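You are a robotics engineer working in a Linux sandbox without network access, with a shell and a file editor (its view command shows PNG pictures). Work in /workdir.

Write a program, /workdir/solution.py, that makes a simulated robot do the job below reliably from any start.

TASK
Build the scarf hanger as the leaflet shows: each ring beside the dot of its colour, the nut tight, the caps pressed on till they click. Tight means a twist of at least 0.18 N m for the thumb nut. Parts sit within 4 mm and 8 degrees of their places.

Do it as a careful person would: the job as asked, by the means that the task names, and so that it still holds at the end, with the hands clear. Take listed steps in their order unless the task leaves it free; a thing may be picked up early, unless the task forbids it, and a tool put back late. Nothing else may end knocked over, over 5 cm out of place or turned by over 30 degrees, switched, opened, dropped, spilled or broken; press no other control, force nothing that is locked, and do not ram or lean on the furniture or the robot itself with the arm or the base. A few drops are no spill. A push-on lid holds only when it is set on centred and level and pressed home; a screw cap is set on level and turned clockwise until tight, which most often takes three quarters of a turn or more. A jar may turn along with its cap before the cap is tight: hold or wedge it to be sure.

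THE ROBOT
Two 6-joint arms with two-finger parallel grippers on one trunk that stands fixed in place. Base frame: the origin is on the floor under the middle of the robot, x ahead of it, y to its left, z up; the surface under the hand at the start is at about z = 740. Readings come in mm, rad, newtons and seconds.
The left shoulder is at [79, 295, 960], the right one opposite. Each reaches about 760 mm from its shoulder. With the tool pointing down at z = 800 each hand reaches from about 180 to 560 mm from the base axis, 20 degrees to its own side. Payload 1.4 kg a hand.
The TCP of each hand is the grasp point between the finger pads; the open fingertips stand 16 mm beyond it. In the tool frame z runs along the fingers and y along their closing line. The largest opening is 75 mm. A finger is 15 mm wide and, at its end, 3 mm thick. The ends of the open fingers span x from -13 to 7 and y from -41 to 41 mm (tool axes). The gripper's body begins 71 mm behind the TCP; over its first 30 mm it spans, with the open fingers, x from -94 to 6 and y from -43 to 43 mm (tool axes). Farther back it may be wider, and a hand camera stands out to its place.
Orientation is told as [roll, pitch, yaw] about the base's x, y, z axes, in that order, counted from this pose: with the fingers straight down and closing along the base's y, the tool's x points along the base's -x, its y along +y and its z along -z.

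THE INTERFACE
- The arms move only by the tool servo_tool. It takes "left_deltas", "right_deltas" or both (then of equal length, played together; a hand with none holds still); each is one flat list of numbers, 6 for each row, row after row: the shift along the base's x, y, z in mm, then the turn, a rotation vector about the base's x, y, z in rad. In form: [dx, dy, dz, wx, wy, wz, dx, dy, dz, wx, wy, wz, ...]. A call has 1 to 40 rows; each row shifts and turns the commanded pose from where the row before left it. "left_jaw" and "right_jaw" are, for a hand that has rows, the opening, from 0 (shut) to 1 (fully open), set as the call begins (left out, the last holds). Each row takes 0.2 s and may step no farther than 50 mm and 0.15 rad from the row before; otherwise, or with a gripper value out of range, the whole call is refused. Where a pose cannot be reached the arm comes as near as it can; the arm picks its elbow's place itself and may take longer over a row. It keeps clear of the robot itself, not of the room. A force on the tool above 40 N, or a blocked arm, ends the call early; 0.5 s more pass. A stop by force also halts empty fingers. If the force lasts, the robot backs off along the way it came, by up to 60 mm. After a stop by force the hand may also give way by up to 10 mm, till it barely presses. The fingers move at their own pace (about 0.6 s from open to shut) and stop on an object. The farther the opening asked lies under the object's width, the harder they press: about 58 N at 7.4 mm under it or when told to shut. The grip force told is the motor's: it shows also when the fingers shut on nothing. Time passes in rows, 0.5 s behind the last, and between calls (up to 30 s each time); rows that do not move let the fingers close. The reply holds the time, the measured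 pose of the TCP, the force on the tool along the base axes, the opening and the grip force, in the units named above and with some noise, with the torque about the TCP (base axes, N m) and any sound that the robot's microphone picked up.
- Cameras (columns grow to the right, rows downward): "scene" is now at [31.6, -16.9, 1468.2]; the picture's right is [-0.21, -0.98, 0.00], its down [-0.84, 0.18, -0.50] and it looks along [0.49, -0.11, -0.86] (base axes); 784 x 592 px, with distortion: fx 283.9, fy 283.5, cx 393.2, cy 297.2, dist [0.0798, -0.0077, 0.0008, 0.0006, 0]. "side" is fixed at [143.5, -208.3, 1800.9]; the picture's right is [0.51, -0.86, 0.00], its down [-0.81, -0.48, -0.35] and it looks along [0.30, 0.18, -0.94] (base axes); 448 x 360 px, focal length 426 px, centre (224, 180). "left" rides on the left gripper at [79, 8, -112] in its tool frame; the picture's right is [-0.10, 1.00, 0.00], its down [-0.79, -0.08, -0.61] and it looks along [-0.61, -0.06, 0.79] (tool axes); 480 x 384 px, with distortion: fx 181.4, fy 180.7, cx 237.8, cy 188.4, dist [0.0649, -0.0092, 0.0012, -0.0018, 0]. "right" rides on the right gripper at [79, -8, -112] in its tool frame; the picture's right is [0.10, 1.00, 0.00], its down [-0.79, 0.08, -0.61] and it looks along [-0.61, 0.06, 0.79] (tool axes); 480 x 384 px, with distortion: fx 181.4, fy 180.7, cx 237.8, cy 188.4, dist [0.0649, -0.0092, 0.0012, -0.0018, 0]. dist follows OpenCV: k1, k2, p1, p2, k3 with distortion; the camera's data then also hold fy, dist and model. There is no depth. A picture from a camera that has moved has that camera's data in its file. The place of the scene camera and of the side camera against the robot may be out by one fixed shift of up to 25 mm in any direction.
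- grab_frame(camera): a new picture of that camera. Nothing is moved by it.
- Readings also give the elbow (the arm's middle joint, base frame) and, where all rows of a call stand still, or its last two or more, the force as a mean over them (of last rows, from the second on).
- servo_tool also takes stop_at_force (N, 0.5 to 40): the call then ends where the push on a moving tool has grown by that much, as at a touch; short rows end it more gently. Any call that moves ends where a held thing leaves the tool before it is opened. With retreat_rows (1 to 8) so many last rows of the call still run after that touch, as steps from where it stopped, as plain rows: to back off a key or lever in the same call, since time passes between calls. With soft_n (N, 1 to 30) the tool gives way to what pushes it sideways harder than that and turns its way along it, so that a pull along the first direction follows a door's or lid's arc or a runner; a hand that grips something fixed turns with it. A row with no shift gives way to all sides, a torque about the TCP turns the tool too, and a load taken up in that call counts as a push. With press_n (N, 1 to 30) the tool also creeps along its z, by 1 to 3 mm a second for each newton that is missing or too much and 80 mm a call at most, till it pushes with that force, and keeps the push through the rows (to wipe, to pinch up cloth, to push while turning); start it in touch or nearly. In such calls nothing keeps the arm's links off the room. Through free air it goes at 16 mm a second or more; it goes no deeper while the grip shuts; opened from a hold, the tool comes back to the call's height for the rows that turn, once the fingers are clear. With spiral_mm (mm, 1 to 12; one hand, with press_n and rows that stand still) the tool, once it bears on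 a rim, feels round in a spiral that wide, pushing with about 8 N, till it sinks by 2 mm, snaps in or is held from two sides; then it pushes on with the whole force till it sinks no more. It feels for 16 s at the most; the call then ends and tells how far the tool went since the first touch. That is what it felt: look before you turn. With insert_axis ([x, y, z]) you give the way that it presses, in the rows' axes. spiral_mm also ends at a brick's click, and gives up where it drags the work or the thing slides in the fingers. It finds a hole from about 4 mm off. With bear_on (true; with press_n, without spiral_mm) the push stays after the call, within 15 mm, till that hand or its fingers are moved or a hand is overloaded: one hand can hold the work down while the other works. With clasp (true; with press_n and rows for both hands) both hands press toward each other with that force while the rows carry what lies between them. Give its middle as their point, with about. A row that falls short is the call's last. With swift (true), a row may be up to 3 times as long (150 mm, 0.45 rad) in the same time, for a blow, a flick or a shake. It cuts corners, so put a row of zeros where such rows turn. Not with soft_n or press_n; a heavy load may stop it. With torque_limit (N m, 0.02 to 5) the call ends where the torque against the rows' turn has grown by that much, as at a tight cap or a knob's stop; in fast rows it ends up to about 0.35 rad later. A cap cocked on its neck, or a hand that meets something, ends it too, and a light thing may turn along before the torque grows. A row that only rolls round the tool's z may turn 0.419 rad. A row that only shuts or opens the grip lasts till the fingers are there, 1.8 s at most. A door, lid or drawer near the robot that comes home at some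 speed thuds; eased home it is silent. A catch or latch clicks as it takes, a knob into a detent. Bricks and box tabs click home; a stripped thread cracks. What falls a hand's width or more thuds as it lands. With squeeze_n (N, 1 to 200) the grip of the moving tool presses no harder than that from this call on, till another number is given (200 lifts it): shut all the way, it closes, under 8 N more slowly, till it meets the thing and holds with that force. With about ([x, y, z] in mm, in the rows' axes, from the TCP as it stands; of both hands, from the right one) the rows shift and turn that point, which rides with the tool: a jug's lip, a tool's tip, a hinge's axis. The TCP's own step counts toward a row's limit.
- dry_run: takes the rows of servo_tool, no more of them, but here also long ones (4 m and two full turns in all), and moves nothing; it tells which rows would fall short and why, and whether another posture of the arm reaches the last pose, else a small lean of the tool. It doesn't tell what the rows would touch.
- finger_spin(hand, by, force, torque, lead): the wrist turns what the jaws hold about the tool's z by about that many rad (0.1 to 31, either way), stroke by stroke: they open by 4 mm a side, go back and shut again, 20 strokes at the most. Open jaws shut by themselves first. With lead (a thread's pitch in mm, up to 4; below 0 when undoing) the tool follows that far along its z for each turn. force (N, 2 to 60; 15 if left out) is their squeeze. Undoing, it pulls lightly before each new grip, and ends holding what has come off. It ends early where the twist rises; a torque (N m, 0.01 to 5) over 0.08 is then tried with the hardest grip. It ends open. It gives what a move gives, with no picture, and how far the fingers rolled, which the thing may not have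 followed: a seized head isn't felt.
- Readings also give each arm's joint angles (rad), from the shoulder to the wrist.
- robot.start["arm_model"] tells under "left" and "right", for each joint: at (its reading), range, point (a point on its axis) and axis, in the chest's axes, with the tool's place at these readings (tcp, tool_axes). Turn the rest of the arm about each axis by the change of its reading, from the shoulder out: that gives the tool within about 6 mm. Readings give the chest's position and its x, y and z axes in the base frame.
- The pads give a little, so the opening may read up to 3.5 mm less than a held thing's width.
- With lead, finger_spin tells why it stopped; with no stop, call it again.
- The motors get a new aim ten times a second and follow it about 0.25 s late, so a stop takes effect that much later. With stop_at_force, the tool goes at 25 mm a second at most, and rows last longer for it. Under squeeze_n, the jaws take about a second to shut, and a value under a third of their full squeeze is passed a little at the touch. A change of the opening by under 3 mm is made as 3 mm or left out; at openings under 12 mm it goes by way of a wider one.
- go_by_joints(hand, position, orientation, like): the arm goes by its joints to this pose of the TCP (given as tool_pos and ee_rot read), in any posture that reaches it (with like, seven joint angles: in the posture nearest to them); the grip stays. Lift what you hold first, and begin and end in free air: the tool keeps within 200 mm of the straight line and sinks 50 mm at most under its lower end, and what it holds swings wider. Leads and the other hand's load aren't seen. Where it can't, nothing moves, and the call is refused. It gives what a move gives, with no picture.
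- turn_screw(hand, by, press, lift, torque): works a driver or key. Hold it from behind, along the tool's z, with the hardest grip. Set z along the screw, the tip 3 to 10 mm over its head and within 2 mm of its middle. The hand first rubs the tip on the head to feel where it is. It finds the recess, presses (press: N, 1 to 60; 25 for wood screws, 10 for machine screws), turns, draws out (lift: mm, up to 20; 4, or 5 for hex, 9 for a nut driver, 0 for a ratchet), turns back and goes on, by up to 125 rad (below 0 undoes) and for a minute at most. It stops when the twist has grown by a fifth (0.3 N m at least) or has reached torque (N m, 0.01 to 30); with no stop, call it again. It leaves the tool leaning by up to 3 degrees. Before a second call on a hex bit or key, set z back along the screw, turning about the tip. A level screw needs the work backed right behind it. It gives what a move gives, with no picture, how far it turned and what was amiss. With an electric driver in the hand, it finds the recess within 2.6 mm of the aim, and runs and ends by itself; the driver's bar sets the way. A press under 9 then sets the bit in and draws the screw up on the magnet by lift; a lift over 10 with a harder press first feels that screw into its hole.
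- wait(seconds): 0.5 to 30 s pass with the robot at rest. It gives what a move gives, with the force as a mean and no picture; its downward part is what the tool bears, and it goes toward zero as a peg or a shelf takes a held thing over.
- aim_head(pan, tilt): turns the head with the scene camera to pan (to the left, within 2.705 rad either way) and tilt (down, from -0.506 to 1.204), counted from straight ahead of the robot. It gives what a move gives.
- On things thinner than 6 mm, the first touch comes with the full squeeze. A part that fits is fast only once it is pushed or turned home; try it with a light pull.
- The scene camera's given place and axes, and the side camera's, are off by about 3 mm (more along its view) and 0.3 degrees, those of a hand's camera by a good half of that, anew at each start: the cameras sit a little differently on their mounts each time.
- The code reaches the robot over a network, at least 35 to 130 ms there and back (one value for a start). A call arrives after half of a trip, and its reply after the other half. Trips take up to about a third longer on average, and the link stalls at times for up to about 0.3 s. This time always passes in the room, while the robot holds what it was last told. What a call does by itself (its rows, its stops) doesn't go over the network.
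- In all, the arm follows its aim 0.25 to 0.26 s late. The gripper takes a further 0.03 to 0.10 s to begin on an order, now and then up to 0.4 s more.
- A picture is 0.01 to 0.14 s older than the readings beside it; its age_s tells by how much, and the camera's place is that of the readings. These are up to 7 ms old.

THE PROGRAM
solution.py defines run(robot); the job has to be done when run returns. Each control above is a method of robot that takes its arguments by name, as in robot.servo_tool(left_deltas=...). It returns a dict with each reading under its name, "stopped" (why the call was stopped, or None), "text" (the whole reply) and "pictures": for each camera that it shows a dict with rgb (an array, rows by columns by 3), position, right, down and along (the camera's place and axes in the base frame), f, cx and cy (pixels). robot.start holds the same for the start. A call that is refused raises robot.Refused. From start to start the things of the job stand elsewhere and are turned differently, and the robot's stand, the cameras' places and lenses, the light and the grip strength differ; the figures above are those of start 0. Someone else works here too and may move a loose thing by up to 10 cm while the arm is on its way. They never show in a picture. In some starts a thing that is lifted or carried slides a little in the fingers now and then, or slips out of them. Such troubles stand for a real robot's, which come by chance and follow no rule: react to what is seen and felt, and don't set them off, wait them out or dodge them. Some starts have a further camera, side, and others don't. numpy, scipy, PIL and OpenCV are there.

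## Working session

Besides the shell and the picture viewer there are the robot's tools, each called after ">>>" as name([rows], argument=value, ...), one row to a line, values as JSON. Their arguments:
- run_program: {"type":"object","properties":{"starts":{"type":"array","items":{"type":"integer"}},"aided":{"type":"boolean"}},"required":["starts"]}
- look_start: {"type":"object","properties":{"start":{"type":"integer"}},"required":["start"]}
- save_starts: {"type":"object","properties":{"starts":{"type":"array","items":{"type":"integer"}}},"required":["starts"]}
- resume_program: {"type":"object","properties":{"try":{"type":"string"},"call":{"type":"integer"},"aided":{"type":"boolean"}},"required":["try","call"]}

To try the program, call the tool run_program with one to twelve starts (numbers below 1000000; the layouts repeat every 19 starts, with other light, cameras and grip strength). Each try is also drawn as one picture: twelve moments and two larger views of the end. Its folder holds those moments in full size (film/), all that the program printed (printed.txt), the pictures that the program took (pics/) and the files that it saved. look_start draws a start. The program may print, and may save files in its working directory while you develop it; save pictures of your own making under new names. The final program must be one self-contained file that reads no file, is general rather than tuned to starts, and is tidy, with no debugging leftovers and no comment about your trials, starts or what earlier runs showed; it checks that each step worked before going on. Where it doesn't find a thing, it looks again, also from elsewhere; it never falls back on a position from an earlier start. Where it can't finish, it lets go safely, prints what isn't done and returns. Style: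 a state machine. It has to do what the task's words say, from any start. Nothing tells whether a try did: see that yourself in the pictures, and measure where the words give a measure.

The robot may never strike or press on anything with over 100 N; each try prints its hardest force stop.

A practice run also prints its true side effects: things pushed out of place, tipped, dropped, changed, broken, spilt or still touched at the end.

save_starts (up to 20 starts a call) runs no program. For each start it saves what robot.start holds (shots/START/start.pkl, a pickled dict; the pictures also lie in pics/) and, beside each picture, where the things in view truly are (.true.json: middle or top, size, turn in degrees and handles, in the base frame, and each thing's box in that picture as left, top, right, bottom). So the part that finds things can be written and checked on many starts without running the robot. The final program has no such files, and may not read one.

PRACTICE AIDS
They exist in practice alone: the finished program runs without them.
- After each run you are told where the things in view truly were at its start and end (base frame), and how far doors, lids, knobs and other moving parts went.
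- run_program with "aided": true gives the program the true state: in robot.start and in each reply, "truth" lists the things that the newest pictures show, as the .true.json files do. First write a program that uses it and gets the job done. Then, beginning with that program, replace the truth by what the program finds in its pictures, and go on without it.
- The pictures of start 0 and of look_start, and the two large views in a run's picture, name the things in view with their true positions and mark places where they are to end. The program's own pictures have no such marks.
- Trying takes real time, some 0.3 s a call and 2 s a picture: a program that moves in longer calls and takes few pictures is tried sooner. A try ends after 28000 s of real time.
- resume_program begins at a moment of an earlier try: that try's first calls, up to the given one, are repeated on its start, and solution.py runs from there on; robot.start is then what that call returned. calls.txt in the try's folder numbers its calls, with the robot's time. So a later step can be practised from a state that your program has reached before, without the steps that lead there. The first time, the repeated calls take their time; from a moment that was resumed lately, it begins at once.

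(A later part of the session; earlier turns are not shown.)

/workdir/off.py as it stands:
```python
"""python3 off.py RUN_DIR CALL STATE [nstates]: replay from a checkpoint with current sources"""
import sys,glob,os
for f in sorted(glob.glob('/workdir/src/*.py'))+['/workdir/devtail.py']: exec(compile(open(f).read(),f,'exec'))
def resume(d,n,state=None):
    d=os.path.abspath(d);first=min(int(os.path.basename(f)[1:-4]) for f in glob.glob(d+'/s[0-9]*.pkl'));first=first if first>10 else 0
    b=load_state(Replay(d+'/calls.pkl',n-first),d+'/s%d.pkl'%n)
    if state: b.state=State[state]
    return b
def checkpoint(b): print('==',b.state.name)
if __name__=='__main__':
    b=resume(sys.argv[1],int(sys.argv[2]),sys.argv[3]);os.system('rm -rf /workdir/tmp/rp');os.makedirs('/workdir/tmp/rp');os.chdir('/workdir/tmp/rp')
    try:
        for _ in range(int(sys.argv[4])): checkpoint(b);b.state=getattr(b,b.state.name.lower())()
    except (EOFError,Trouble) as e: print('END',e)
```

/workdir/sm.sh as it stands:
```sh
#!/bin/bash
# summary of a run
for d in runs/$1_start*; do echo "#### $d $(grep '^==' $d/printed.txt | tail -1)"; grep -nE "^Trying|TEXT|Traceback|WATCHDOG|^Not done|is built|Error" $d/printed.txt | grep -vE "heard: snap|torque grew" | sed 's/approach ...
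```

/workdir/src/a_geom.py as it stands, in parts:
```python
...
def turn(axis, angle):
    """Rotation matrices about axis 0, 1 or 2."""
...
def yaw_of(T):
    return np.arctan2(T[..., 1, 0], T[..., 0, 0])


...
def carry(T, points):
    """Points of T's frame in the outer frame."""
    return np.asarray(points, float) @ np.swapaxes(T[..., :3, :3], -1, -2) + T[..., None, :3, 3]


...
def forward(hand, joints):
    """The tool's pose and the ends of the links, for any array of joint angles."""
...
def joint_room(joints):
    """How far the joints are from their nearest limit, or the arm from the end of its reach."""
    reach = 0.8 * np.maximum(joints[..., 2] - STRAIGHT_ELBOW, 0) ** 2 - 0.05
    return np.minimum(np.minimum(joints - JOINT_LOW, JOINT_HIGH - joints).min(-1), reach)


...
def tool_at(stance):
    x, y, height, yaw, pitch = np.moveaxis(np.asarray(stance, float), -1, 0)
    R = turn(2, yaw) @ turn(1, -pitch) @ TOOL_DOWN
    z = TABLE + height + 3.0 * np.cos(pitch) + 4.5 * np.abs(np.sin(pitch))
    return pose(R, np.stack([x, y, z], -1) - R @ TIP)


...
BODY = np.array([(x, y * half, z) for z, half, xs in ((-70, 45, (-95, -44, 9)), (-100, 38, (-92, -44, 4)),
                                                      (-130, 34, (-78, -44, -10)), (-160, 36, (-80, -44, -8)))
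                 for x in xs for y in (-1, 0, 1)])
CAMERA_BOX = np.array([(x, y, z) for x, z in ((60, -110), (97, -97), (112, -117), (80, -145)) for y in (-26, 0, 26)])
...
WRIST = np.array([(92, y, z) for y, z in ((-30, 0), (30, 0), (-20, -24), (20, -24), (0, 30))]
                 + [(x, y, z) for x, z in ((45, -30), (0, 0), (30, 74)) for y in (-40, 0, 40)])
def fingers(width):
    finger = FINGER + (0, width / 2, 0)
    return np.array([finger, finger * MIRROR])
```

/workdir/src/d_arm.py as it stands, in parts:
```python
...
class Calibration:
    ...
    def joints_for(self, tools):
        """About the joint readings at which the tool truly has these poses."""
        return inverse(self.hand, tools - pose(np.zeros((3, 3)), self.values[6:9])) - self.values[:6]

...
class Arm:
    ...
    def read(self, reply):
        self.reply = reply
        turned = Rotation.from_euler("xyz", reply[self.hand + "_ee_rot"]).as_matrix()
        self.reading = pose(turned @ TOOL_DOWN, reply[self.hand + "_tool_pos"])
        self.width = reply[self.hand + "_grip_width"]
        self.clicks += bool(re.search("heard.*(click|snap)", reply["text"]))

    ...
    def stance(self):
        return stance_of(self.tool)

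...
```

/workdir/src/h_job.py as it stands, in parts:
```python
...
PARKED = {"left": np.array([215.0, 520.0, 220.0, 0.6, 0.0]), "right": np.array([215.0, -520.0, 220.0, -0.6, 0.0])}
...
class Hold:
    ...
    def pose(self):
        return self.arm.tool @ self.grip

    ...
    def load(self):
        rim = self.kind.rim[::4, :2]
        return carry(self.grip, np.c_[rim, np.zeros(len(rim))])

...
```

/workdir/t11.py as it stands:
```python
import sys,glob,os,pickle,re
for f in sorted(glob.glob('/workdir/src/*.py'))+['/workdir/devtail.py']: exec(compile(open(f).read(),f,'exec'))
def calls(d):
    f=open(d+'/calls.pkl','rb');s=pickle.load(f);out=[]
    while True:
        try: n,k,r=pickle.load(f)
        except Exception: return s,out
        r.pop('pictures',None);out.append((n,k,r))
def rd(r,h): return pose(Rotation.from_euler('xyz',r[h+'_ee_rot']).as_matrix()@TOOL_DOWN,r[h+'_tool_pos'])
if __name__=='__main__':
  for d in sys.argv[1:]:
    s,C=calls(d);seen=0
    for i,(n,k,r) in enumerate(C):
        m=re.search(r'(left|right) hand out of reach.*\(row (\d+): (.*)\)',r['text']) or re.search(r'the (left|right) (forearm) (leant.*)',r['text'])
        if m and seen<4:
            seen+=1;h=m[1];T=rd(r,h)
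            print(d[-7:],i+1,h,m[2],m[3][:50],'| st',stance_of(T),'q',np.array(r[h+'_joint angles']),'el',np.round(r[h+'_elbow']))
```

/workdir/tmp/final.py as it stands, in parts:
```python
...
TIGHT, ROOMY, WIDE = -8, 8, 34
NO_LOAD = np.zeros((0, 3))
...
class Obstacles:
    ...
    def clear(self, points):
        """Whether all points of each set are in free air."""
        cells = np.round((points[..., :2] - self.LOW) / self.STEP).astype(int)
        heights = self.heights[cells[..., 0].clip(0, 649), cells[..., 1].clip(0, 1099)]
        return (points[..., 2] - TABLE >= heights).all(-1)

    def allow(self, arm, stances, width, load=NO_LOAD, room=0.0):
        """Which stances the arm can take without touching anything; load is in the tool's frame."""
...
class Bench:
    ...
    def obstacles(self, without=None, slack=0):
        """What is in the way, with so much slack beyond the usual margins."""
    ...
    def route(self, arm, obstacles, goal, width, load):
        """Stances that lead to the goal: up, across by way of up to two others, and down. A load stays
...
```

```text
-----------------------------------------------------------------------------------------------------------------------------------------------------------------------------------------------------------------------------------------------------------------------------------------------------------------------------------------------------------------------------------------------------------------------------------------------------------------------------------------------------------------------------------------------------------------------------------------------------------------------------------------------------------------------------------------------------------------------------------------------------------------------------------------------------------------------------------------------------------------------------------------------------------------------------------------------------------------------------------------------------------------------------------------------------------------------------------------------------------------------------------------------------------------------------------------------------------------------------------------------------------------------------------------------------------------------------------------------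---------------------------------------------------------------------------------------------------------------------------------------------------------------------------------------------------------------------------------------------------------------------------------------------------------------------------------------------------------------------------------------------------------------------------------------------------------------------------------------------------------------------------------------------------------------------------------------------------------------------------------------------------------------------------------------------------------------------------------

start 93: the program ran to its end; ended at 1711 s after 924 calls; force stops 0; side effects: none; picture: runs/032_start93/film.png
truly, at the start (base frame, mm): hanger bar middle [367.0, -37.0, 755.0], turned 94.0 degrees; hanger ring middle [513.0, -426.0, 746.0], turned -145.0 degrees; hanger ring middle [618.0, -324.0, 746.0], turned -10.0 degrees; hanger ring middle [381.0, -312.0, 746.0], turned -98.0 degrees; hanger ring middle [394.0, -472.0, 746.0], turned 118.0 degrees; hanger ring middle [508.0, -319.0, 746.0], turned -90.0 degrees; hanger hook middle [573.0, 296.0, 746.0], turned -18.0 degrees; clamp disc middle [457.0, 68.0, 744.0], turned 86.0 degrees; thumb nut middle [515.0, 4.0, 746.0], turned 49.0 degrees; ring cap middle [452.0, 183.0, 747.0], turned 102.0 degrees; ring cap middle [452.0, 128.0, 747.0], turned -35.0 degrees; ring cap middle [489.0, 347.0, 747.0], turned -100.0 degrees; ring cap middle [530.0, 179.0, 747.0], turned -80.0 degrees; ring cap middle [425.0, 249.0, 747.0], turned -175.0 degrees; lip balm middle [290.0, -675.0, 772.0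], turned -90.0 degrees; rolled undercap middle [210.0, -675.0, 775.0], turned -90.0 degrees
truly, at the end (base frame, mm): hanger bar middle [406.0, -71.0, 756.0], turned 86.0 degrees; hanger ring middle [451.0, -231.0, 746.0], turned 86.0 degrees; hanger ring middle [457.0, -154.0, 746.0], turned 85.0 degrees; hanger ring middle [463.0, -76.0, 746.0], turned 85.0 degrees; hanger ring middle [468.0, 2.0, 746.0], turned 85.0 degrees; hanger ring middle [473.0, 79.0, 746.0], turned 85.0 degrees; hanger hook middle [346.0, -68.0, 746.0], turned 87.0 degrees; clamp disc middle [388.0, -70.0, 756.0], turned 103.0 degrees; thumb nut middle [388.0, -70.0, 766.0], turned 14.0 degrees; ring cap middle [425.0, -151.0, 758.0], turned 103.0 degrees; ring cap middle [420.0, -229.0, 758.0], turned -33.0 degrees; ring cap middle [431.0, -73.0, 758.0], turned -159.0 degrees; ring cap middle [443.0, 82.0, 758.0], turned -79.0 degrees; ring cap middle [437.0, 5.0, 758.0], turned -171.0 degrees; red tape gun middle [224.0, 534.0, 769.0], turned 10.0 degrees; rolled undercap middle [210.0, -675.0, 775.0], turned -90.0 degrees
truly, parts that move: brown carton right wall turns from 90 (shut) to 0 (open) degrees: 2 at the start, 2 to 2 on the way, 2 at the end
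 0.04 -0.  ] [0.   0.08 0.  ]
sight [-0.09 -0.39  3.38] [ 0.32 -0.21  0.  ]
SUNK 0 4.72 [-0.09 -0.39] 0.45 [0. 0.]
DEPTH 4.72 [-0.09 -0.39] 0.45
  press 12.31 2.39 5.90
  press 11.91 4.30 10.50
  press 11.50 7.35 15.10
  press 11.30 7.19 19.90
  press 10.80 9.06 24.40
  TEXT 919 heard: snap
  press 9.60 10.93 28.20
== 922 SURVEY 1703s real 1293
survey n105/0.90 p[414.65 -74.56 738.98] r[-0.05 -0.   85.42] sw-0.04 []
== 924 PLAN 1710s real 1297
== 924 FINISH 1710s real 1297
The hanger is built.
-----------------------------------------------------------------------------------------------------------------------------------------------------------------------------------------------------------------------------------------------------------------------------------------------------------------------------------------------------------------------------------------------------------------------------------------------------------------------------------------------------------------------------------------------------------------------------------------------------------------------------------------------------------------------------------------------------------------------------------------------------------------------------------------------------------------------------------------------------------------------------------------------------------------------------------------------------------------------------------------------------------------------------------------------------------------------------------------------------------------------------------------------------------------------------------------------------------------------------------------------------------------------------------------------------------------------------------------------------------------------------------------------------------------------------------------------------------------------------------------------------------------------------------------------------------------------------------------------------------------------------------------------------------------------------------------------------------------------------------------------------------------------------------------------------------------------------------------------------------------------------------------------------------------------------------------------------------------------------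---------------------------------------------------------------------------------------------------

start 94: the program ran to its end; ended at 1997 s after 1118 calls; force stops 0; side effects: none; picture: runs/032_start94/film.png
truly, at the start (base frame, mm): hanger bar middle [495.0, -172.0, 755.0], turned 116.0 degrees; hanger ring middle [672.0, -556.0, 746.0], turned -78.0 degrees; hanger ring middle [644.0, -458.0, 746.0], turned -5.0 degrees; hanger ring middle [423.0, -436.0, 746.0], turned 160.0 degrees; hanger ring middle [416.0, -542.0, 746.0], turned 111.0 degrees; hanger ring middle [547.0, -454.0, 746.0], turned -86.0 degrees; hanger hook middle [565.0, 233.0, 746.0], turned 37.0 degrees; clamp disc middle [690.0, 244.0, 744.0], turned 6.0 degrees; thumb nut middle [546.0, 125.0, 746.0], turned 20.0 degrees; ring cap middle [406.0, 131.0, 747.0], turned -138.0 degrees; ring cap middle [467.0, 124.0, 747.0], turned 127.0 degrees; ring cap middle [468.0, 231.0, 747.0], turned -57.0 degrees; ring cap middle [444.0, 182.0, 747.0], turned 25.0 degrees; ring cap middle [409.0, 277.0, 747.0], turned -42.0 degrees; red tape gun middle [274.0, 434.0, 769.0], turned 10.0 degrees; brown carton right wall middle [240.0, 660.0, 744.0], turned to 2.0 degrees (shut 90.0, open 0.0)
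truly, at the end (base frame, mm): hanger bar middle [454.0, -175.0, 756.0], turned 89.0 degrees; hanger ring middle [508.0, -332.0, 746.0], turned 90.0 degrees; hanger ring middle [509.0, -254.0, 746.0], turned 90.0 degrees; hanger ring middle [510.0, -175.0, 746.0], turned 91.0 degrees; hanger ring middle [511.0, -98.0, 746.0], turned 90.0 degrees; hanger ring middle [512.0, -20.0, 746.0], turned 90.0 degrees; hanger hook middle [393.0, -176.0, 746.0], turned 91.0 degrees; clamp disc middle [436.0, -175.0, 756.0], turned 9.0 degrees; thumb nut middle [437.0, -175.0, 766.0], turned 1.0 degrees; ring cap middle [480.0, -176.0, 758.0], turned -132.0 degrees; ring cap middle [481.0, -20.0, 758.0], turned 131.0 degrees; ring cap middle [479.0, -254.0, 758.0], turned -51.0 degrees; ring cap middle [478.0, -332.0, 758.0], turned 31.0 degrees; ring cap middle [480.0, -98.0, 758.0], turned -38.0 degrees; red tape gun middle [274.0, 434.0, 769.0], turned 10.0 degrees; brown carton right wall middle [240.0, 660.0, 744.0], turned to 2.0 degrees (shut 90.0, open 0.0)
truly, parts that move: brown carton right wall turns from 90 (shut) to 0 (open) degrees: 2 at the start, 2 to 2 on the way, 2 at the end
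.47] [ 0.21  0.3  -0.  ]
RUBBED 5.63 [-0.79  1.3 ] -0.20
DEPTH 5.63 [-0.79  1.3 ] -0.20
  press 15.08 1.43 3.70
  press 14.88 2.86 8.50
  press 14.68 4.70 13.30
  press 14.18 6.04 17.80
  press 13.89 7.16 22.50
  press 13.42 9.11 27.00
  press 13.21 9.30 31.80
  TEXT 1112 heard: snap
  press 12.30 11.64 35.90
== 1115 SURVEY 1987s real 1541
survey n110/0.94 p[ 443.92 -161.4   738.09] r[-0.06 -0.21 89.29] sw-0.04 []
== 1118 PLAN 1997s real 1546
== 1118 FINISH 1997s real 1546
The hanger is built.
-----------------------------------------------------------------------------------------------------------------------------------------------------------------------------------------------------------------------------------------------------------------------------------------------------------------------------------------------------------------------------------------------------------------------------------------------------------------------------------------------------------------------------------------------------------------------------------------------------------------------------------------------------------------------------------------------------------------------------------------------------------------------------------------------------------------------------------------------------------------------------------------------------------------------------------------------------------------------------------------------------------------------------------------------------------------------------------------------------------------------------------------------------------------------------------------------------------------------------------------------------------------------------------------------------------------------------------------------------------------------------------------------------------------------------------------------------------------------------------------------------------------------------------------------------------------------------------------------------------------------------------------------------------------------------------------------------------------------------------------------------------------------------------------------------------------------------------------------------------------------------------------------------------------------------------------------------------------------------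---------------------------------------------------------------------------------------------------

start 95: the program ran to its end; ended at 1735 s after 936 calls; force stops 0; side effects: none; picture: runs/032_start95/film.png
truly, at the start (base frame, mm): hanger bar middle [427.0, -65.0, 755.0], turned -92.0 degrees; hanger ring middle [535.0, -438.0, 746.0], turned -109.0 degrees; hanger ring middle [620.0, -326.0, 746.0], turned -138.0 degrees; hanger ring middle [355.0, -356.0, 746.0], turned 175.0 degrees; hanger ring middle [386.0, -476.0, 746.0], turned -160.0 degrees; hanger ring middle [503.0, -322.0, 746.0], turned -73.0 degrees; hanger hook middle [526.0, 339.0, 746.0], turned -13.0 degrees; clamp disc middle [627.0, 311.0, 744.0], turned 93.0 degrees; thumb nut middle [647.0, 221.0, 746.0], turned -97.0 degrees; ring cap middle [432.0, 214.0, 747.0], turned -59.0 degrees; ring cap middle [372.0, 210.0, 747.0], turned 65.0 degrees; ring cap middle [358.0, 253.0, 747.0], turned -59.0 degrees; ring cap middle [406.0, 255.0, 747.0], turned 57.0 degrees; ring cap middle [371.0, 328.0, 747.0], turned -154.0 degrees; lip balm middle [290.0, -675.0, 772.0], turned -90.0 degrees; scarf slide middle [325.0, -750.0, 750.0], turned -90.0 degrees
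truly, at the end (base frame, mm): hanger bar middle [404.0, -99.0, 756.0], turned -90.0 degrees; hanger ring middle [348.0, 57.0, 746.0], turned -91.0 degrees; hanger ring middle [347.0, -19.0, 746.0], turned -92.0 degrees; hanger ring middle [347.0, -97.0, 746.0], turned -92.0 degrees; hanger ring middle [346.0, -175.0, 746.0], turned -92.0 degrees; hanger ring middle [346.0, -254.0, 746.0], turned -92.0 degrees; hanger hook middle [465.0, -99.0, 746.0], turned -90.0 degrees; clamp disc middle [422.0, -100.0, 756.0], turned 54.0 degrees; thumb nut middle [422.0, -99.0, 766.0], turned -102.0 degrees; ring cap middle [378.0, -255.0, 758.0], turned -52.0 degrees; ring cap middle [378.0, -177.0, 758.0], turned 70.0 degrees; ring cap middle [379.0, -99.0, 758.0], turned -54.0 degrees; ring cap middle [379.0, -21.0, 758.0], turned 63.0 degrees; ring cap middle [380.0, 57.0, 758.0], turned -149.0 degrees; red tape gun middle [224.0, 534.0, 769.0], turned 10.0 degrees; rolled undercap middle [210.0, -675.0, 775.0], turned -90.0 degrees
truly, parts that move: brown carton right wall turns from 90 (shut) to 0 (open) degrees: 2 at the start, 2 to 2 on the way, 2 at the end
.64] r[ 0.67 -0.01 42.23] sw-0.09 [ 0.08 -0.19 -0.  ] 15.40
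slid [ 0.36 -0.02 -0.  ] [ 0.    0.88 -0.01]
sight [-0.54 -0.05  2.17] [0.65 0.05 0.  ]
SUNK 0 5.93 [-0.54 -0.05] 2.03 [0. 0.]
DEPTH 5.93 [-0.54 -0.05] 2.03
  press 17.64 4.70 6.90
  press 17.33 8.05 11.60
  TEXT 931 heard: snap
  press 16.43 9.80 15.70
== 934 SURVEY 1728s real 1346
survey n123/0.92 p[413.93 -95.79 738.96] r[  0.15  -0.07 -90.43] sw-0.06 []
== 936 PLAN 1734s real 1350
== 936 FINISH 1734s real 1350
The hanger is built.
-----------------------------------------------------------------------------------------------------------------------------------------------------------------------------------------------------------------------------------------------------------------------------------------------------------------------------------------------------------------------------------------------------------------------------------------------------------------------------------------------------------------------------------------------------------------------------------------------------------------------------------------------------------------------------------------------------------------------------------------------------------------------------------------------------------------------------------------------------------------------------------------------------------------------------------------------------------------------------------------------------------------------------------------------------------------------------------------------------------------------------------------------------------------------------------------------------------------------------------------------------------------------------------------------------------------------------------------------------------------------------------------------------------------------------------------------------------------------------------------------------------------------------------------------------------------------------------------------------------------------------------------------------------------------------------------------------------------------------------------------------------------------------------------------------------------------------------------------------------------------------------------------------------------------------------------------------------------------------------------------------------------------------------------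---------------------------------------

start 98: the program ran to its end; ended at 1697 s after 910 calls; force stops 0; side effects: none; picture: runs/032_start98/film.png
truly, at the start (base frame, mm): hanger bar middle [497.0, -48.0, 755.0], turned 113.0 degrees; hanger ring middle [586.0, -443.0, 746.0], turned -151.0 degrees; hanger ring middle [671.0, -344.0, 746.0], turned -98.0 degrees; hanger ring middle [443.0, -344.0, 746.0], turned 2.0 degrees; hanger ring middle [460.0, -488.0, 746.0], turned -123.0 degrees; hanger ring middle [564.0, -302.0, 746.0], turned -89.0 degrees; hanger hook middle [494.0, 357.0, 746.0], turned 6.0 degrees; clamp disc middle [636.0, 277.0, 744.0], turned 119.0 degrees; thumb nut middle [582.0, 247.0, 746.0], turned 92.0 degrees; ring cap middle [405.0, 237.0, 747.0], turned -98.0 degrees; ring cap middle [442.0, 178.0, 747.0], turned 104.0 degrees; ring cap middle [461.0, 252.0, 747.0], turned -88.0 degrees; ring cap middle [388.0, 299.0, 747.0], turned 87.0 degrees; ring cap middle [384.0, 364.0, 747.0], turned 91.0 degrees; rolled undercap middle [260.0, -675.0, 775.0], turned -90.0 degrees; lip balm middle [340.0, -675.0, 772.0], turned -90.0 degrees
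truly, at the end (base frame, mm): hanger bar middle [437.0, -51.0, 756.0], turned 83.0 degrees; hanger ring middle [474.0, -211.0, 746.0], turned 84.0 degrees; hanger ring middle [483.0, -134.0, 746.0], turned 84.0 degrees; hanger ring middle [493.0, -57.0, 746.0], turned 84.0 degrees; hanger ring middle [502.0, 21.0, 746.0], turned 84.0 degrees; hanger ring middle [512.0, 98.0, 746.0], turned 84.0 degrees; hanger hook middle [377.0, -44.0, 746.0], turned 84.0 degrees; clamp disc middle [419.0, -49.0, 756.0], turned 154.0 degrees; thumb nut middle [420.0, -49.0, 766.0], turned 39.0 degrees; ring cap middle [453.0, -131.0, 758.0], turned -99.0 degrees; ring cap middle [462.0, -54.0, 758.0], turned 104.0 degrees; ring cap middle [481.0, 101.0, 758.0], turned -88.0 degrees; ring cap middle [443.0, -209.0, 758.0], turned 87.0 degrees; ring cap middle [472.0, 24.0, 758.0], turned 90.0 degrees; red tape gun middle [274.0, 534.0, 769.0], turned 10.0 degrees; rolled undercap middle [260.0, -675.0, 775.0], turned -90.0 degrees
truly, parts that move: brown carton right wall turns from 90 (shut) to 0 (open) degrees: 2 at the start, 2 to 2 on the way, 2 at the end
0.03 -0.  ] 15.50
slid [ 0.09 -0.08 -0.01] [-0.    0.84  0.  ]
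sight [-0.22 -0.25  1.39] [ 0.62  0.43 -0.  ]
RUBBED 6.71 [-0.22 -0.25] 1.12
DEPTH 6.71 [-0.22 -0.25] 1.12
  press 14.34 1.63 6.30
  press 13.93 4.27 10.90
  press 13.43 6.60 15.40
  press 12.90 8.03 19.90
  TEXT 905 heard: snap
  press 11.61 7.88 23.60
== 908 SURVEY 1690s real 1306
survey n116/0.95 p[436.79 -52.59 739.15] r[-0.12 -0.16 83.05] sw-0.07 []
== 910 PLAN 1697s real 1310
== 910 FINISH 1697s real 1310
The hanger is built.
--------------------------------------------------------------------------------------------------------------------------------------------------------------------------------------------------------------------------------------------------------------------------------------------------------------------------------------------------------------------------------------------------------------------------------------------------------------------------------------------------------------------------------------------------------------------------------------------------------------------------------------------------------------------------------------------------------------------------------------------------------------------------------------------------------------------------------------------------------------------------------------------------------------------------------------------------------------------------------------------------------------------------------------------------------------------------------------------------------------------------------------------------------------------------------------------------------------------------------------------------------------------------------------------------------------------------------------------------------------------------------------------------------------------------------------------------------------------------------------------------------------------------------------------------------------------------------------------------------------------------------------------------------------------------------------------------------------------------------------------------------------------------------------------------------------------------------------------------------------------------------------------------------------------------------------------------------------------------------------------------------------------------------------------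------------------------------------

start 99: the program ran to its end; ended at 1381 s after 727 calls; force stops 0; side effects: none; picture: runs/032_start99/film.png
truly, at the start (base frame, mm): hanger bar middle [300.0, 2.0, 755.0], turned -90.0 degrees; hanger ring middle [409.0, -441.0, 746.0], turned -98.0 degrees; hanger ring middle [514.0, -327.0, 746.0], turned -66.0 degrees; hanger ring middle [307.0, -310.0, 746.0], turned 8.0 degrees; hanger ring middle [241.0, -430.0, 746.0], turned -9.0 degrees; hanger ring middle [401.0, -306.0, 746.0], turned 173.0 degrees; hanger hook middle [483.0, 387.0, 746.0], turned -67.0 degrees; clamp disc middle [485.0, 269.0, 744.0], turned -32.0 degrees; thumb nut middle [410.0, 89.0, 746.0], turned 44.0 degrees; ring cap middle [310.0, 300.0, 747.0], turned -158.0 degrees; ring cap middle [250.0, 280.0, 747.0], turned -122.0 degrees; ring cap middle [262.0, 357.0, 747.0], turned 88.0 degrees; ring cap middle [370.0, 230.0, 747.0], turned -27.0 degrees; ring cap middle [349.0, 353.0, 747.0], turned 45.0 degrees; lip balm middle [190.0, -625.0, 772.0], turned -90.0 degrees; rolled undercap middle [110.0, -625.0, 775.0], turned -90.0 degrees
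truly, at the end (base frame, mm): hanger bar middle [349.0, -36.0, 756.0], turned -94.0 degrees; hanger ring middle [304.0, 124.0, 746.0], turned -95.0 degrees; hanger ring middle [298.0, 46.0, 746.0], turned -94.0 degrees; hanger ring middle [293.0, -32.0, 746.0], turned -93.0 degrees; hanger ring middle [287.0, -109.0, 746.0], turned -94.0 degrees; hanger ring middle [282.0, -186.0, 746.0], turned -95.0 degrees; hanger hook middle [409.0, -38.0, 746.0], turned -91.0 degrees; clamp disc middle [366.0, -37.0, 756.0], turned -18.0 degrees; thumb nut middle [367.0, -37.0, 766.0], turned 23.0 degrees; ring cap middle [318.0, -112.0, 758.0], turned -155.0 degrees; ring cap middle [324.0, -34.0, 758.0], turned -118.0 degrees; ring cap middle [313.0, -190.0, 758.0], turned 78.0 degrees; ring cap middle [329.0, 44.0, 758.0], turned -23.0 degrees; ring cap middle [334.0, 122.0, 758.0], turned 48.0 degrees; lip balm middle [190.0, -625.0, 772.0], turned -90.0 degrees; red tape gun middle [124.0, 584.0, 769.0], turned 10.0 degrees
127.42 -332.24  752.61] r[ -0.44   0.03 -77.91] sw-0.06 [-0.11  0.05  0.  ] 15.80
slid [ 0.29  0.01 -0.  ] [ 0.    0.52 -0.  ]
sight [-0.18 -0.26  1.93] [-0.32 -0.01  0.  ]
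SUNK 0 6.17 [-0.18 -0.26] 2.93 [0. 0.]
DEPTH 6.17 [-0.18 -0.26] 2.93
  press 14.35 5.76 6.20
  TEXT 722 heard: snap
  press 13.24 9.82 10.10
== 725 SURVEY 1373s real 1071
survey n139/0.92 p[342.85 -25.42 739.35] r[  0.16  -0.24 -93.85] sw-0.06 []
== 727 PLAN 1381s real 1075
== 727 FINISH 1381s real 1075
The hanger is built.
--------------------------------------------------------------------------------------------------------------------------------------------------------------------------------------------------------------------------------------------------------------------------------------------------------------------------------------------------------------------------------------------------------------------------------------------------------------------------------------------------------------------------------------------------------------------------------------------------------------------------------------------------------------------------------------------------------------------------------------------------------------------------------------------------------------------------------------------------------------------------------------------------------------------------------------------------------------------------------------------------------------------------------------------------------------------------------------------------------------------------------------------------------------------------------------------------------------------------------------------------------------------------------------------------------------------------------------------------------------------------------------------------------------------------------------------------------------------------------------------------------------------------------------------------------------------------------------------------------------------------------------------------------------------------------------------------------------------------------------------------------------------------------------------------------------------------------------------------------------------------------------------------------------------------------------------------------------------------------------------------------------------------------------------------------------------------------

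start 101: the program ran to its end; ended at 2143 s after 1117 calls; force stops 0; side effects: none; picture: runs/032_start101/film.png
truly, at the start (base frame, mm): hanger bar middle [542.0, -105.0, 755.0], turned -90.0 degrees; hanger ring middle [621.0, -582.0, 746.0], turned -96.0 degrees; hanger ring middle [718.0, -442.0, 746.0], turned 103.0 degrees; hanger ring middle [478.0, -392.0, 746.0], turned -78.0 degrees; hanger ring middle [572.0, -480.0, 746.0], turned 179.0 degrees; hanger ring middle [594.0, -365.0, 746.0], turned -107.0 degrees; hanger hook middle [604.0, 340.0, 746.0], turned 143.0 degrees; clamp disc middle [446.0, 234.0, 744.0], turned 39.0 degrees; thumb nut middle [611.0, 174.0, 746.0], turned 134.0 degrees; ring cap middle [461.0, 70.0, 747.0], turned 106.0 degrees; ring cap middle [622.0, 77.0, 747.0], turned 49.0 degrees; ring cap middle [437.0, 132.0, 747.0], turned -70.0 degrees; ring cap middle [534.0, 234.0, 747.0], turned 33.0 degrees; ring cap middle [505.0, 325.0, 747.0], turned -58.0 degrees; red tape gun middle [324.0, 484.0, 769.0], turned 10.0 degrees; brown carton right wall middle [290.0, 710.0, 744.0], turned to 2.0 degrees (shut 90.0, open 0.0)
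truly, at the end (base frame, mm): hanger bar middle [519.0, -164.0, 756.0], turned -89.0 degrees; hanger ring middle [461.0, -8.0, 746.0], turned -89.0 degrees; hanger ring middle [461.0, -86.0, 746.0], turned -90.0 degrees; hanger ring middle [462.0, -164.0, 746.0], turned -90.0 degrees; hanger ring middle [463.0, -242.0, 746.0], turned -90.0 degrees; hanger ring middle [463.0, -320.0, 746.0], turned -89.0 degrees; hanger hook middle [579.0, -164.0, 746.0], turned -90.0 degrees; clamp disc middle [536.0, -164.0, 756.0], turned -13.0 degrees; thumb nut middle [537.0, -164.0, 766.0], turned 102.0 degrees; ring cap middle [492.0, -8.0, 758.0], turned 101.0 degrees; ring cap middle [495.0, -320.0, 758.0], turned 46.0 degrees; ring cap middle [494.0, -242.0, 758.0], turned -74.0 degrees; ring cap middle [493.0, -86.0, 758.0], turned 28.0 degrees; ring cap middle [494.0, -164.0, 758.0], turned -63.0 degrees; red tape gun middle [324.0, 484.0, 769.0], turned 10.0 degrees; perfume roller middle [230.0, -725.0, 774.0], turned -90.0 degrees
truly, parts that move: brown carton right wall turns from 90 (shut) to 0 (open) degrees: 2 at the start, 2 to 2 on the way, 2 at the end; brown carton right bottom flap turns from 90 (shut) to 0 (open) degrees: -0 at the start, -0 to -0 on the way, -0 at the end
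lid [ 0.17 -0.06 -0.01] [-0.    0.61 -0.  ]
sight [ 0.22 -0.74  0.65] [-0.21 -0.73 -0.  ]
SUNK 0 7.45 [ 0.22 -0.74] 0.71 [0. 0.]
DEPTH 7.45 [ 0.22 -0.74] 0.71
  press 14.96 2.71 6.70
  press 14.96 5.35 11.70
  press 14.66 6.77 16.40
  press 14.15 8.11 20.90
  TEXT 1112 heard: snap
  press 12.97 10.24 24.70
== 1115 SURVEY 2136s real 1595
survey n124/0.94 p[ 505.88 -164.97  738.95] r[  0.09  -0.   -89.3 ] sw-0.03 []
== 1117 PLAN 2143s real 1598
== 1117 FINISH 2143s real 1598
The hanger is built.
-----------------------------------------------------------------------------------------------------------------------------------------------------------------------------------------------------------------------------------------------------------------------------------------------------------------------------------------------------------------------------------------------------------------------------------------------------------------------------------------------------------------------------------------------------------------------------------------------------------------------------------------------------------------------------------------------------------------------------------------------------------------------------------------------------------------------------------------------------------------------------------------------------------------------------------------------------------------------------------------------------------------------------------------------------------------------------------------------------------------------------------------------------------------------------------------------------------------------------------------------------------------------------------------------------------------------------------------------------------------------------------------------------------------------------------------------------------------------------------------------------------------------------------------------------------------------------------------------------------------------------------------------------------------------------------------------------------------------------------------------------------------------------------------------------------------------------------------------------------------------------------------------------------------------------------------------------------------------------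---------------------------------------------------------------------------------------------------

start 105: the program ran to its end; ended at 473 s after 240 calls; force stops 0; side effects: none; picture: runs/032_start105/film.png
truly, at the start (base frame, mm): hanger bar middle [334.0, -24.0, 755.0], turned -81.0 degrees; hanger ring middle [511.0, -405.0, 746.0], turned -94.0 degrees; hanger ring middle [568.0, -303.0, 746.0], turned 114.0 degrees; hanger ring middle [342.0, -285.0, 746.0], turned -88.0 degrees; hanger ring middle [339.0, -429.0, 746.0], turned -15.0 degrees; hanger ring middle [455.0, -314.0, 746.0], turned -87.0 degrees; hanger hook middle [573.0, 327.0, 746.0], turned 125.0 degrees; clamp disc middle [470.0, 417.0, 744.0], turned -49.0 degrees; thumb nut middle [536.0, 237.0, 746.0], turned 165.0 degrees; ring cap middle [339.0, 266.0, 747.0], turned -72.0 degrees; ring cap middle [355.0, 221.0, 747.0], turned 98.0 degrees; ring cap middle [321.0, 308.0, 747.0], turned -54.0 degrees; ring cap middle [409.0, 384.0, 747.0], turned -38.0 degrees; ring cap middle [466.0, 353.0, 747.0], turned -103.0 degrees; red tape gun middle [174.0, 584.0, 769.0], turned 10.0 degrees; lip balm middle [240.0, -625.0, 772.0], turned -90.0 degrees
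truly, at the end (base frame, mm): hanger bar middle [310.0, -26.0, 755.0], turned -90.0 degrees; hanger ring middle [511.0, -405.0, 746.0], turned -94.0 degrees; hanger ring middle [568.0, -303.0, 746.0], turned 114.0 degrees; hanger ring middle [342.0, -285.0, 746.0], turned -88.0 degrees; hanger ring middle [339.0, -429.0, 746.0], turned -15.0 degrees; hanger ring middle [455.0, -314.0, 746.0], turned -87.0 degrees; hanger hook middle [371.0, -26.0, 746.0], turned -91.0 degrees; clamp disc middle [327.0, -25.0, 756.0], turned -60.0 degrees; thumb nut middle [535.0, 239.0, 746.0], turned 169.0 degrees; ring cap middle [339.0, 266.0, 747.0], turned -72.0 degrees; ring cap middle [355.0, 221.0, 747.0], turned 98.0 degrees; ring cap middle [321.0, 308.0, 747.0], turned -54.0 degrees; ring cap middle [409.0, 384.0, 747.0], turned -38.0 degrees; ring cap middle [466.0, 353.0, 747.0], turned -103.0 degrees; red tape gun middle [174.0, 584.0, 769.0], turned 10.0 degrees; rolled undercap middle [160.0, -625.0, 775.0], turned -90.0 degrees
hand has no free way.
== 234 RECOVER 458s real 351
== 234 SURVEY 458s real 351
EXC 
Trying to find the bar and the loose parts again: the left hand has no free way.
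== 236 RECOVER 461s real 353
== 236 SURVEY 461s real 353
EXC 
Trying to find the bar and the loose parts again: the left hand has no free way.
== 238 RECOVER 464s real 355
== 238 SURVEY 464s real 355
== 240 FINISH 472s real 359
Not done: thumb nut, pink ring, orange ring, green ring, blue ring, purple ring, cap, cap, cap, cap, cap.
--------------------------------------------------------------------------------------------------------------------------------------------------------------------------------------------------------------------------------------------------------------------------------------------------------------------------------------------------------------------------------------------------------------------------------------------------------------------------------------------------------------------------------------------------------------------------------------------------------------------------------------------------------------------------------------------------------------------------------------------------------------------------------------------------------------------------------------------------------------------------------------------------------------------------------------------------------------------------------------------------------------------------------------------------------------------------------------------------------------------------------------------------------------------------------------------------------------------------------------------------------------------------------------------------------------------------------------------------------------------------------------------------------------------------------------------------------------------------------------------------------------------------------------------------------------------------------------------------------------------------------------------------------------------------------------------------------------------------------------------------------------------------------------------------------------------------------------------------------------------------------------------------------------------------------------------------------------------------------------------------------------------------------------------------------------------------------
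```

```bash
cd /workdir && cp -r src bak/src_032 && ./sm.sh 032 6 130; grep -nE "^(==|Trying|HOP|site|pick|low|shut|  TEXT)" runs/032_start105/printed.txt | cut -c1-160 | sed -n '/thumb/,$p' | head -40
```

```text
#### runs/032_start101 == 1117 FINISH 2143s real 1598
130:Trying to put the part on its pin: the clamp disc has slid in the fingers.
604:Trying to press a cap home: the cap does not click.
805:The hanger is built.
#### runs/032_start105 == 240 FINISH 472s real 359
121:Trying to put the part on its pin: the left hand has no free way.
125:Trying to set the part down on the table: the left hand has no free way.
129:Trying to set the part down on the table: the left hand has no free way.
134:Trying to find the bar and the loose parts again: the left hand has no free way.
138:Trying to find the bar and the loose parts again: the left hand has no free way.
155:Trying to put the part on its pin: the left hand has no free way.
#### runs/032_start88 == 922 FINISH 1820s real 1328
669:The hanger is built.
#### runs/032_start89 == 907 FINISH 1795s real 1358
246:Trying to take a part: the pink ring is not where it was.
670:The hanger is built.
#### runs/032_start90 == 782 FINISH 1467s real 1144
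630:The hanger is built.
#### runs/032_start91 == 894 FINISH 1757s real 1314
659:The hanger is built.
#### runs/032_start92 == 788 FINISH 1437s real 1139
646:The hanger is built.
#### runs/032_start93 == 924 FINISH 1710s real 1297
721:The hanger is built.
#### runs/032_start94 == 1118 FINISH 1997s real 1546
176:Trying to see that the part sits in its seat: the hook does not sit in its seat.
938:The hanger is built.
#### runs/032_start95 == 936 FINISH 1734s real 1350
167:  TEXT 218 stopped in row 15 (left hand): the held thing left the tool; the commanded pose is now the measured one
169:Trying to set the part down on the table: the left arm was stopped: stopped in row 15 (left hand): the held thing left the too
718:The hanger is built.
#### runs/032_start98 == 910 FINISH 1697s real 1310
605:Trying to put the part on its pin: the cap has slid in the fingers.
684:The hanger is built.
#### runs/032_start99 == 727 FINISH 1381s real 1075
593:The hanger is built.
113:HOP thumb nut left [ 0.    0.    1.78 28.  ] 0.00 [550.36 243.25] [341.83 -27.27] True 1.90
114:== 155 PICK 319s real 257
115:pick thumb nut n72/0.69 p[550.93 233.11 741.16] r[ 0.06  0.01 -0.  ] sw-0.13 [  0.57 -10.14   1.16]
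116:low [-1.04 -0.1 ] 2.09 -2.60
117:shut -0.91 25.20
119:== 172 MOUNT 347s real 272
121:Trying to put the part on its pin: the left hand has no free way.
122:== 174 RECOVER 351s real 277
123:== 175 LAY 352s real 278
125:Trying to set the part down on the table: the left hand has no free way.
126:== 177 RECOVER 355s real 281
127:== 178 LAY 356s real 282
129:Trying to set the part down on the table: the left hand has no free way.
130:== 180 RECOVER 360s real 286
131:== 181 LAY 361s real 287
132:== 190 SURVEY 379s real 301
134:Trying to find the bar and the loose parts again: the left hand has no free way.
135:== 192 RECOVER 382s real 303
136:== 192 SURVEY 382s real 303
138:Trying to find the bar and the loose parts again: the left hand has no free way.
139:== 194 RECOVER 386s real 305
140:== 194 SURVEY 386s real 305
142:Trying to find the bar and the loose parts again: the left hand has no free way.
143:== 196 RECOVER 389s real 307
144:== 196 SURVEY 389s real 307
146:== 199 PLAN 397s real 313
147:HOP thumb nut left [ 0.    0.    1.78 28.  ] 0.00 [549.91 243.99] [341.81 -27.21] True 2.18
148:== 199 PICK 397s real 313
149:pick thumb nut n64/0.62 p[550.81 234.18 741.71] r[ 0.08 -0.04 -0.  ] sw-0.18 [ 0.9  -9.8   1.71]
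150:low [-0.05 -1.16] 1.99 -2.55
151:shut 1.59 25.20
153:== 214 MOUNT 423s real 326
155:Trying to put the part on its pin: the left hand has no free way.
156:== 216 RECOVER 426s real 329
157:== 217 LAY 428s real 330
159:Trying to set the part down on the table: the left hand has no free way.
160:== 219 RECOVER 431s real 332
161:== 220 LAY 432s real 333
163:Trying to set the part down on the table: the left hand has no free way.
164:== 222 RECOVER 435s real 336
```

```bash
cd /workdir && head -4 runs/032_start105/printed.txt | cut -c1-170; grep -n "^calib" runs/032_start105/printed.txt | sed -n '7p;14p' | cut -c1-120; cat > t60.py <<'E'
exec(open('/workdir/off.py').read().split("if __name__")[0])
for n in (172,190):
    b=resume('runs/032_start105',n);bench=b.bench;arm=b.arms[0];load=b.hold.load() if b.hold else NO_LOAD
    print(n,'stance',arm.stance,'w',arm.width,'leaflet',bench.leaflet[:2,3],np.degrees(yaw_of(bench.leaflet)),'high',bench.high,'low',bench.low)
    print('cal',arm.calibration.values)
    for slack in (0,TIGHT):
        ob=bench.obstacles(slack=slack)
        for dz in (0,20,50):
            st=arm.stance[None]+(0,0,dz,0,0);tools=tool_at(st);joints=arm.calibration.joints_for(tools);bare,ends=forward(arm.hand,joints);ends=ends+(tools-bare)[:,None,:3,3]
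            wr=pose(turn(2,joints[:,0])@turn(1,joints[:,1:4].sum(1)),ends[:,3])
            out=[]
            for nm,P in (('fing',carry(tools,np.vstack([*fingers(arm.width)]))),('body',carry(tools,BODY)),('cam',carry(tools,CAMERA_BOX)),('wrist',carry(wr,WRIST))):
                bad=~ob.clear(P[0][:,None]);out.append((nm,np.round(P[0][bad][:2]).tolist()))
            print(slack,dz,ob.allow(arm,st,arm.width,load,room=-0.03),joint_room(joints),[o for o in out if o[1]])
E
python3 t60.py
```

```text
== 0 EXPLORE 0s real 0
bench [348.1  -24.86] -80.93 [ 264.1  -474.86] [659.1  459.14] [467.95 -19.8 ] ['pink', 'orange', 'green', 'blue', 'purple']
== 4 SURVEY 6s real 14
survey n219/0.76 p[348.14 -24.86 739.92] r[  0.2    0.04 -80.95] sw-0.13 ['ho', 'cl', 'th', 'pi', 'or', 'gr', 'bl', 'pu', 'ca', 'ca', 'ca', 'ca', 'ca']
13:calib [1.86 2.31 2.47 1.35 3.35 4.91 2.81] 230 0.89
22:calib [2.87 3.79 2.08 1.93 1.72 2.3  1.68] 191 0.94
172 stance [548.59 233.43  27.03   1.78  -0.  ] w 25.2 leaflet [467.95 -19.8 ] -83.39188894513255 high [659.1  459.14] low [ 264.1  -474.86]
cal [ 0.01 -0.    0.   -0.04 -0.05 -0.05  9.54  1.37  4.38  0.    0.    0.   -2.14 -0.49 -0.52 -0.    0.    0.  ]
0 0 [False] [0.07] [('cam', [[536.0, 170.0, 893.0]])]
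0 20 [False] [0.07] [('cam', [[536.0, 170.0, 913.0]])]
0 50 [False] [0.07] [('cam', [[536.0, 170.0, 943.0]])]
-8 0 [ True] [0.07] []
-8 20 [ True] [0.07] []
-8 50 [ True] [0.07] []
190 stance [548.21 233.89  26.71   1.78   0.  ] w 39.2 leaflet [467.95 -19.8 ] -83.39188894513255 high [659.1  459.14] low [ 264.1  -474.86]
cal [ 0.01 -0.    0.   -0.04 -0.05 -0.05  9.54  1.37  4.38  0.    0.    0.   -2.14 -0.49 -0.52 -0.    0.    0.  ]
0 0 [False] [0.07] [('cam', [[535.0, 170.0, 893.0]])]
0 20 [False] [0.07] [('cam', [[535.0, 170.0, 913.0]])]
0 50 [False] [0.07] [('cam', [[535.0, 170.0, 943.0]])]
-8 0 [ True] [0.07] []
-8 20 [ True] [0.07] []
-8 50 [ True] [0.07] []
```

View /workdir/runs/032_start105/film.png

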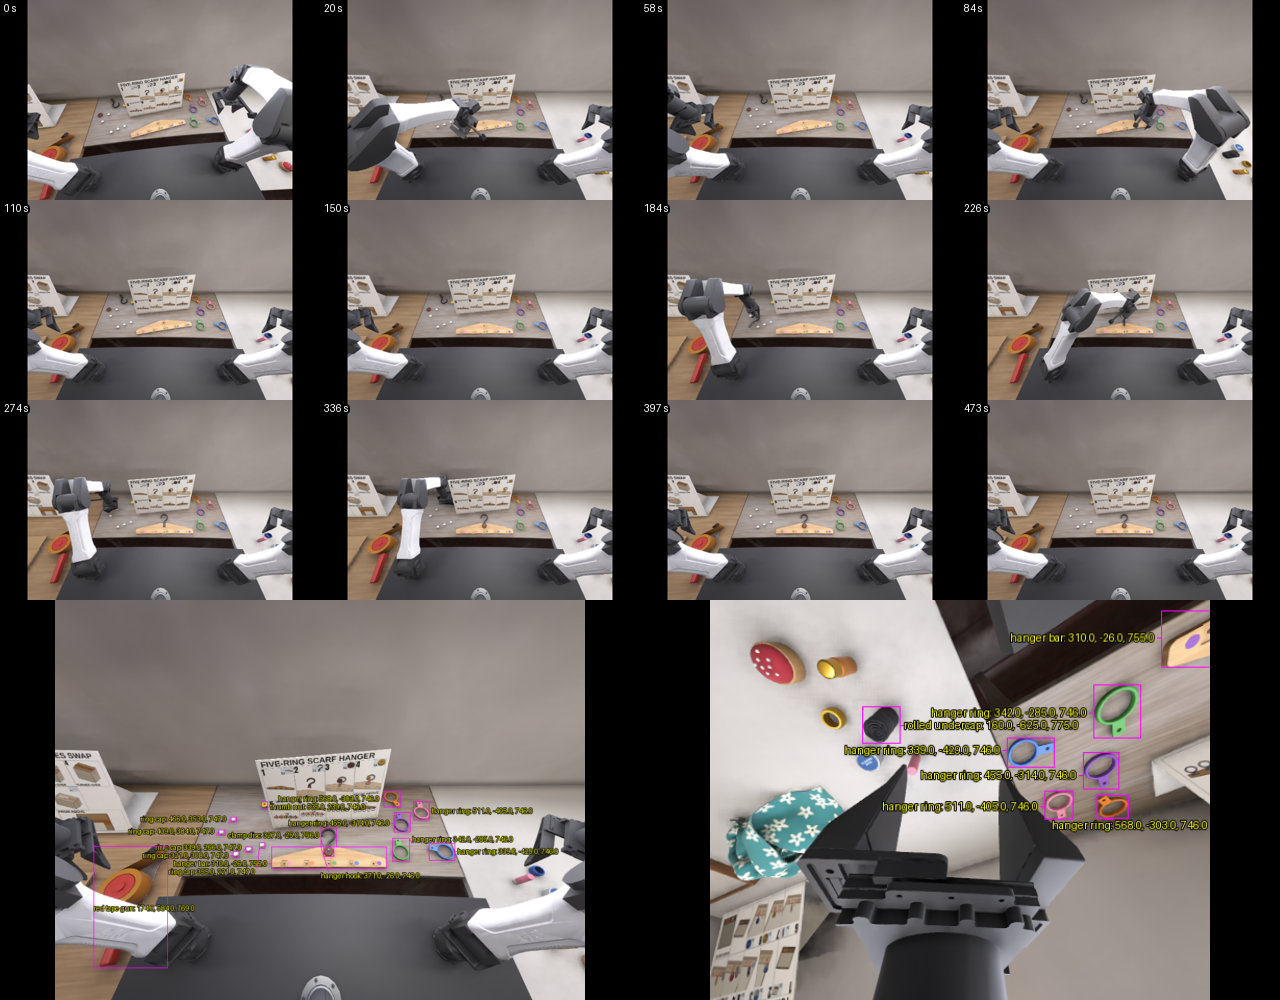

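```bash
cd /workdir && cat > t60.py <<'E'
exec(open('/workdir/off.py').read().split("if __name__")[0])
import t11
for n in (172,174,175,178,181,190,192,194,196):
    b=resume('runs/032_start105',n);bench=b.bench;arm=b.arms[0];load=b.hold.load() if b.hold else NO_LOAD
    goal=b.hop.end_grasp.stance(b.hop.goal,26) if b.hold else PARKED['left']
    ob=bench.obstacles(slack=TIGHT);st=arm.stance
    dirs=np.array([(-20,0,0,0,0),(0,20,0,0,0),(0,0,20,0,0),(0,0,0,-.2,0),(0,0,0,.2,0),(0,0,0,0,.1)])
    print(n,b.state.name,st,'goal',goal,ob.allow(arm,np.array([st,goal]),arm.width,load,room=-.03).astype(int),ob.allow(arm,st+dirs,arm.width,load,room=-.03).astype(int),bench.route(arm,ob,goal,arm.width,load) is not None, arm.calibration.joints_for(tool_at(st)))
E
python3 t60.py; sed -n 119,133p runs/032_start105/printed.txt | cut -c1-140
```

```text
172 MOUNT [548.59 233.43  27.03   1.78  -0.  ] goal [341.83 -27.27  48.     0.84   0.  ] [1 1] [0 1 1 0 0 1] False [-0.06  0.96 -0.34 -0.58  0.05  1.88]
174 RECOVER [526.38 233.11  79.58   1.78  -0.  ] goal [341.83 -27.27  48.     0.84   0.  ] [0 1] [0 0 0 0 0 0] False [-0.07  0.79 -0.25 -0.5   0.04  1.88]
175 LAY [526.38 233.11  79.48   1.78  -0.  ] goal [550.93 233.11  28.     1.78   0.  ] [0 1] [0 0 0 0 0 0] False [-0.07  0.79 -0.25 -0.5   0.04  1.88]
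178 LAY [504.42 234.7  128.88   1.79  -0.  ] goal [550.93 233.11  28.     1.78   0.  ] [0 1] [0 0 0 0 0 0] False [-0.07  0.65 -0.21 -0.4   0.04  1.89]
181 LAY [479.04 235.75 179.22   1.79  -0.  ] goal [550.93 233.11  28.     1.78   0.  ] [0 1] [0 0 0 0 0 0] False [-0.07  0.51 -0.2  -0.28  0.04  1.89]
190 SURVEY [548.21 233.89  26.71   1.78   0.  ] goal [215.  520.  220.    0.6   0. ] [1 1] [0 1 1 0 0 1] False [-0.06  0.96 -0.34 -0.58  0.05  1.88]
192 SURVEY [526.99 234.58  78.15   1.78   0.  ] goal [215.  520.  220.    0.6   0. ] [0 1] [0 0 0 0 0 0] False [-0.06  0.8  -0.25 -0.5   0.05  1.88]
194 SURVEY [503.72 234.94 127.38   1.78   0.  ] goal [215.  520.  220.    0.6   0. ] [0 1] [0 0 0 0 0 0] False [-0.07  0.65 -0.2  -0.41  0.05  1.89]
196 SURVEY [480.19 236.03 176.33   1.78   0.  ] goal [215.  520.  220.    0.6   0. ] [0 1] [0 0 0 0 0 0] False [-0.07  0.52 -0.2  -0.29  0.05  1.89]
== 172 MOUNT 347s real 272
EXC 
Trying to put the part on its pin: the left hand has no free way.
== 174 RECOVER 351s real 277
== 175 LAY 352s real 278
EXC 
Trying to set the part down on the table: the left hand has no free way.
== 177 RECOVER 355s real 281
== 178 LAY 356s real 282
EXC 
Trying to set the part down on the table: the left hand has no free way.
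== 180 RECOVER 360s real 286
== 181 LAY 361s real 287
== 190 SURVEY 379s real 301
EXC 
```

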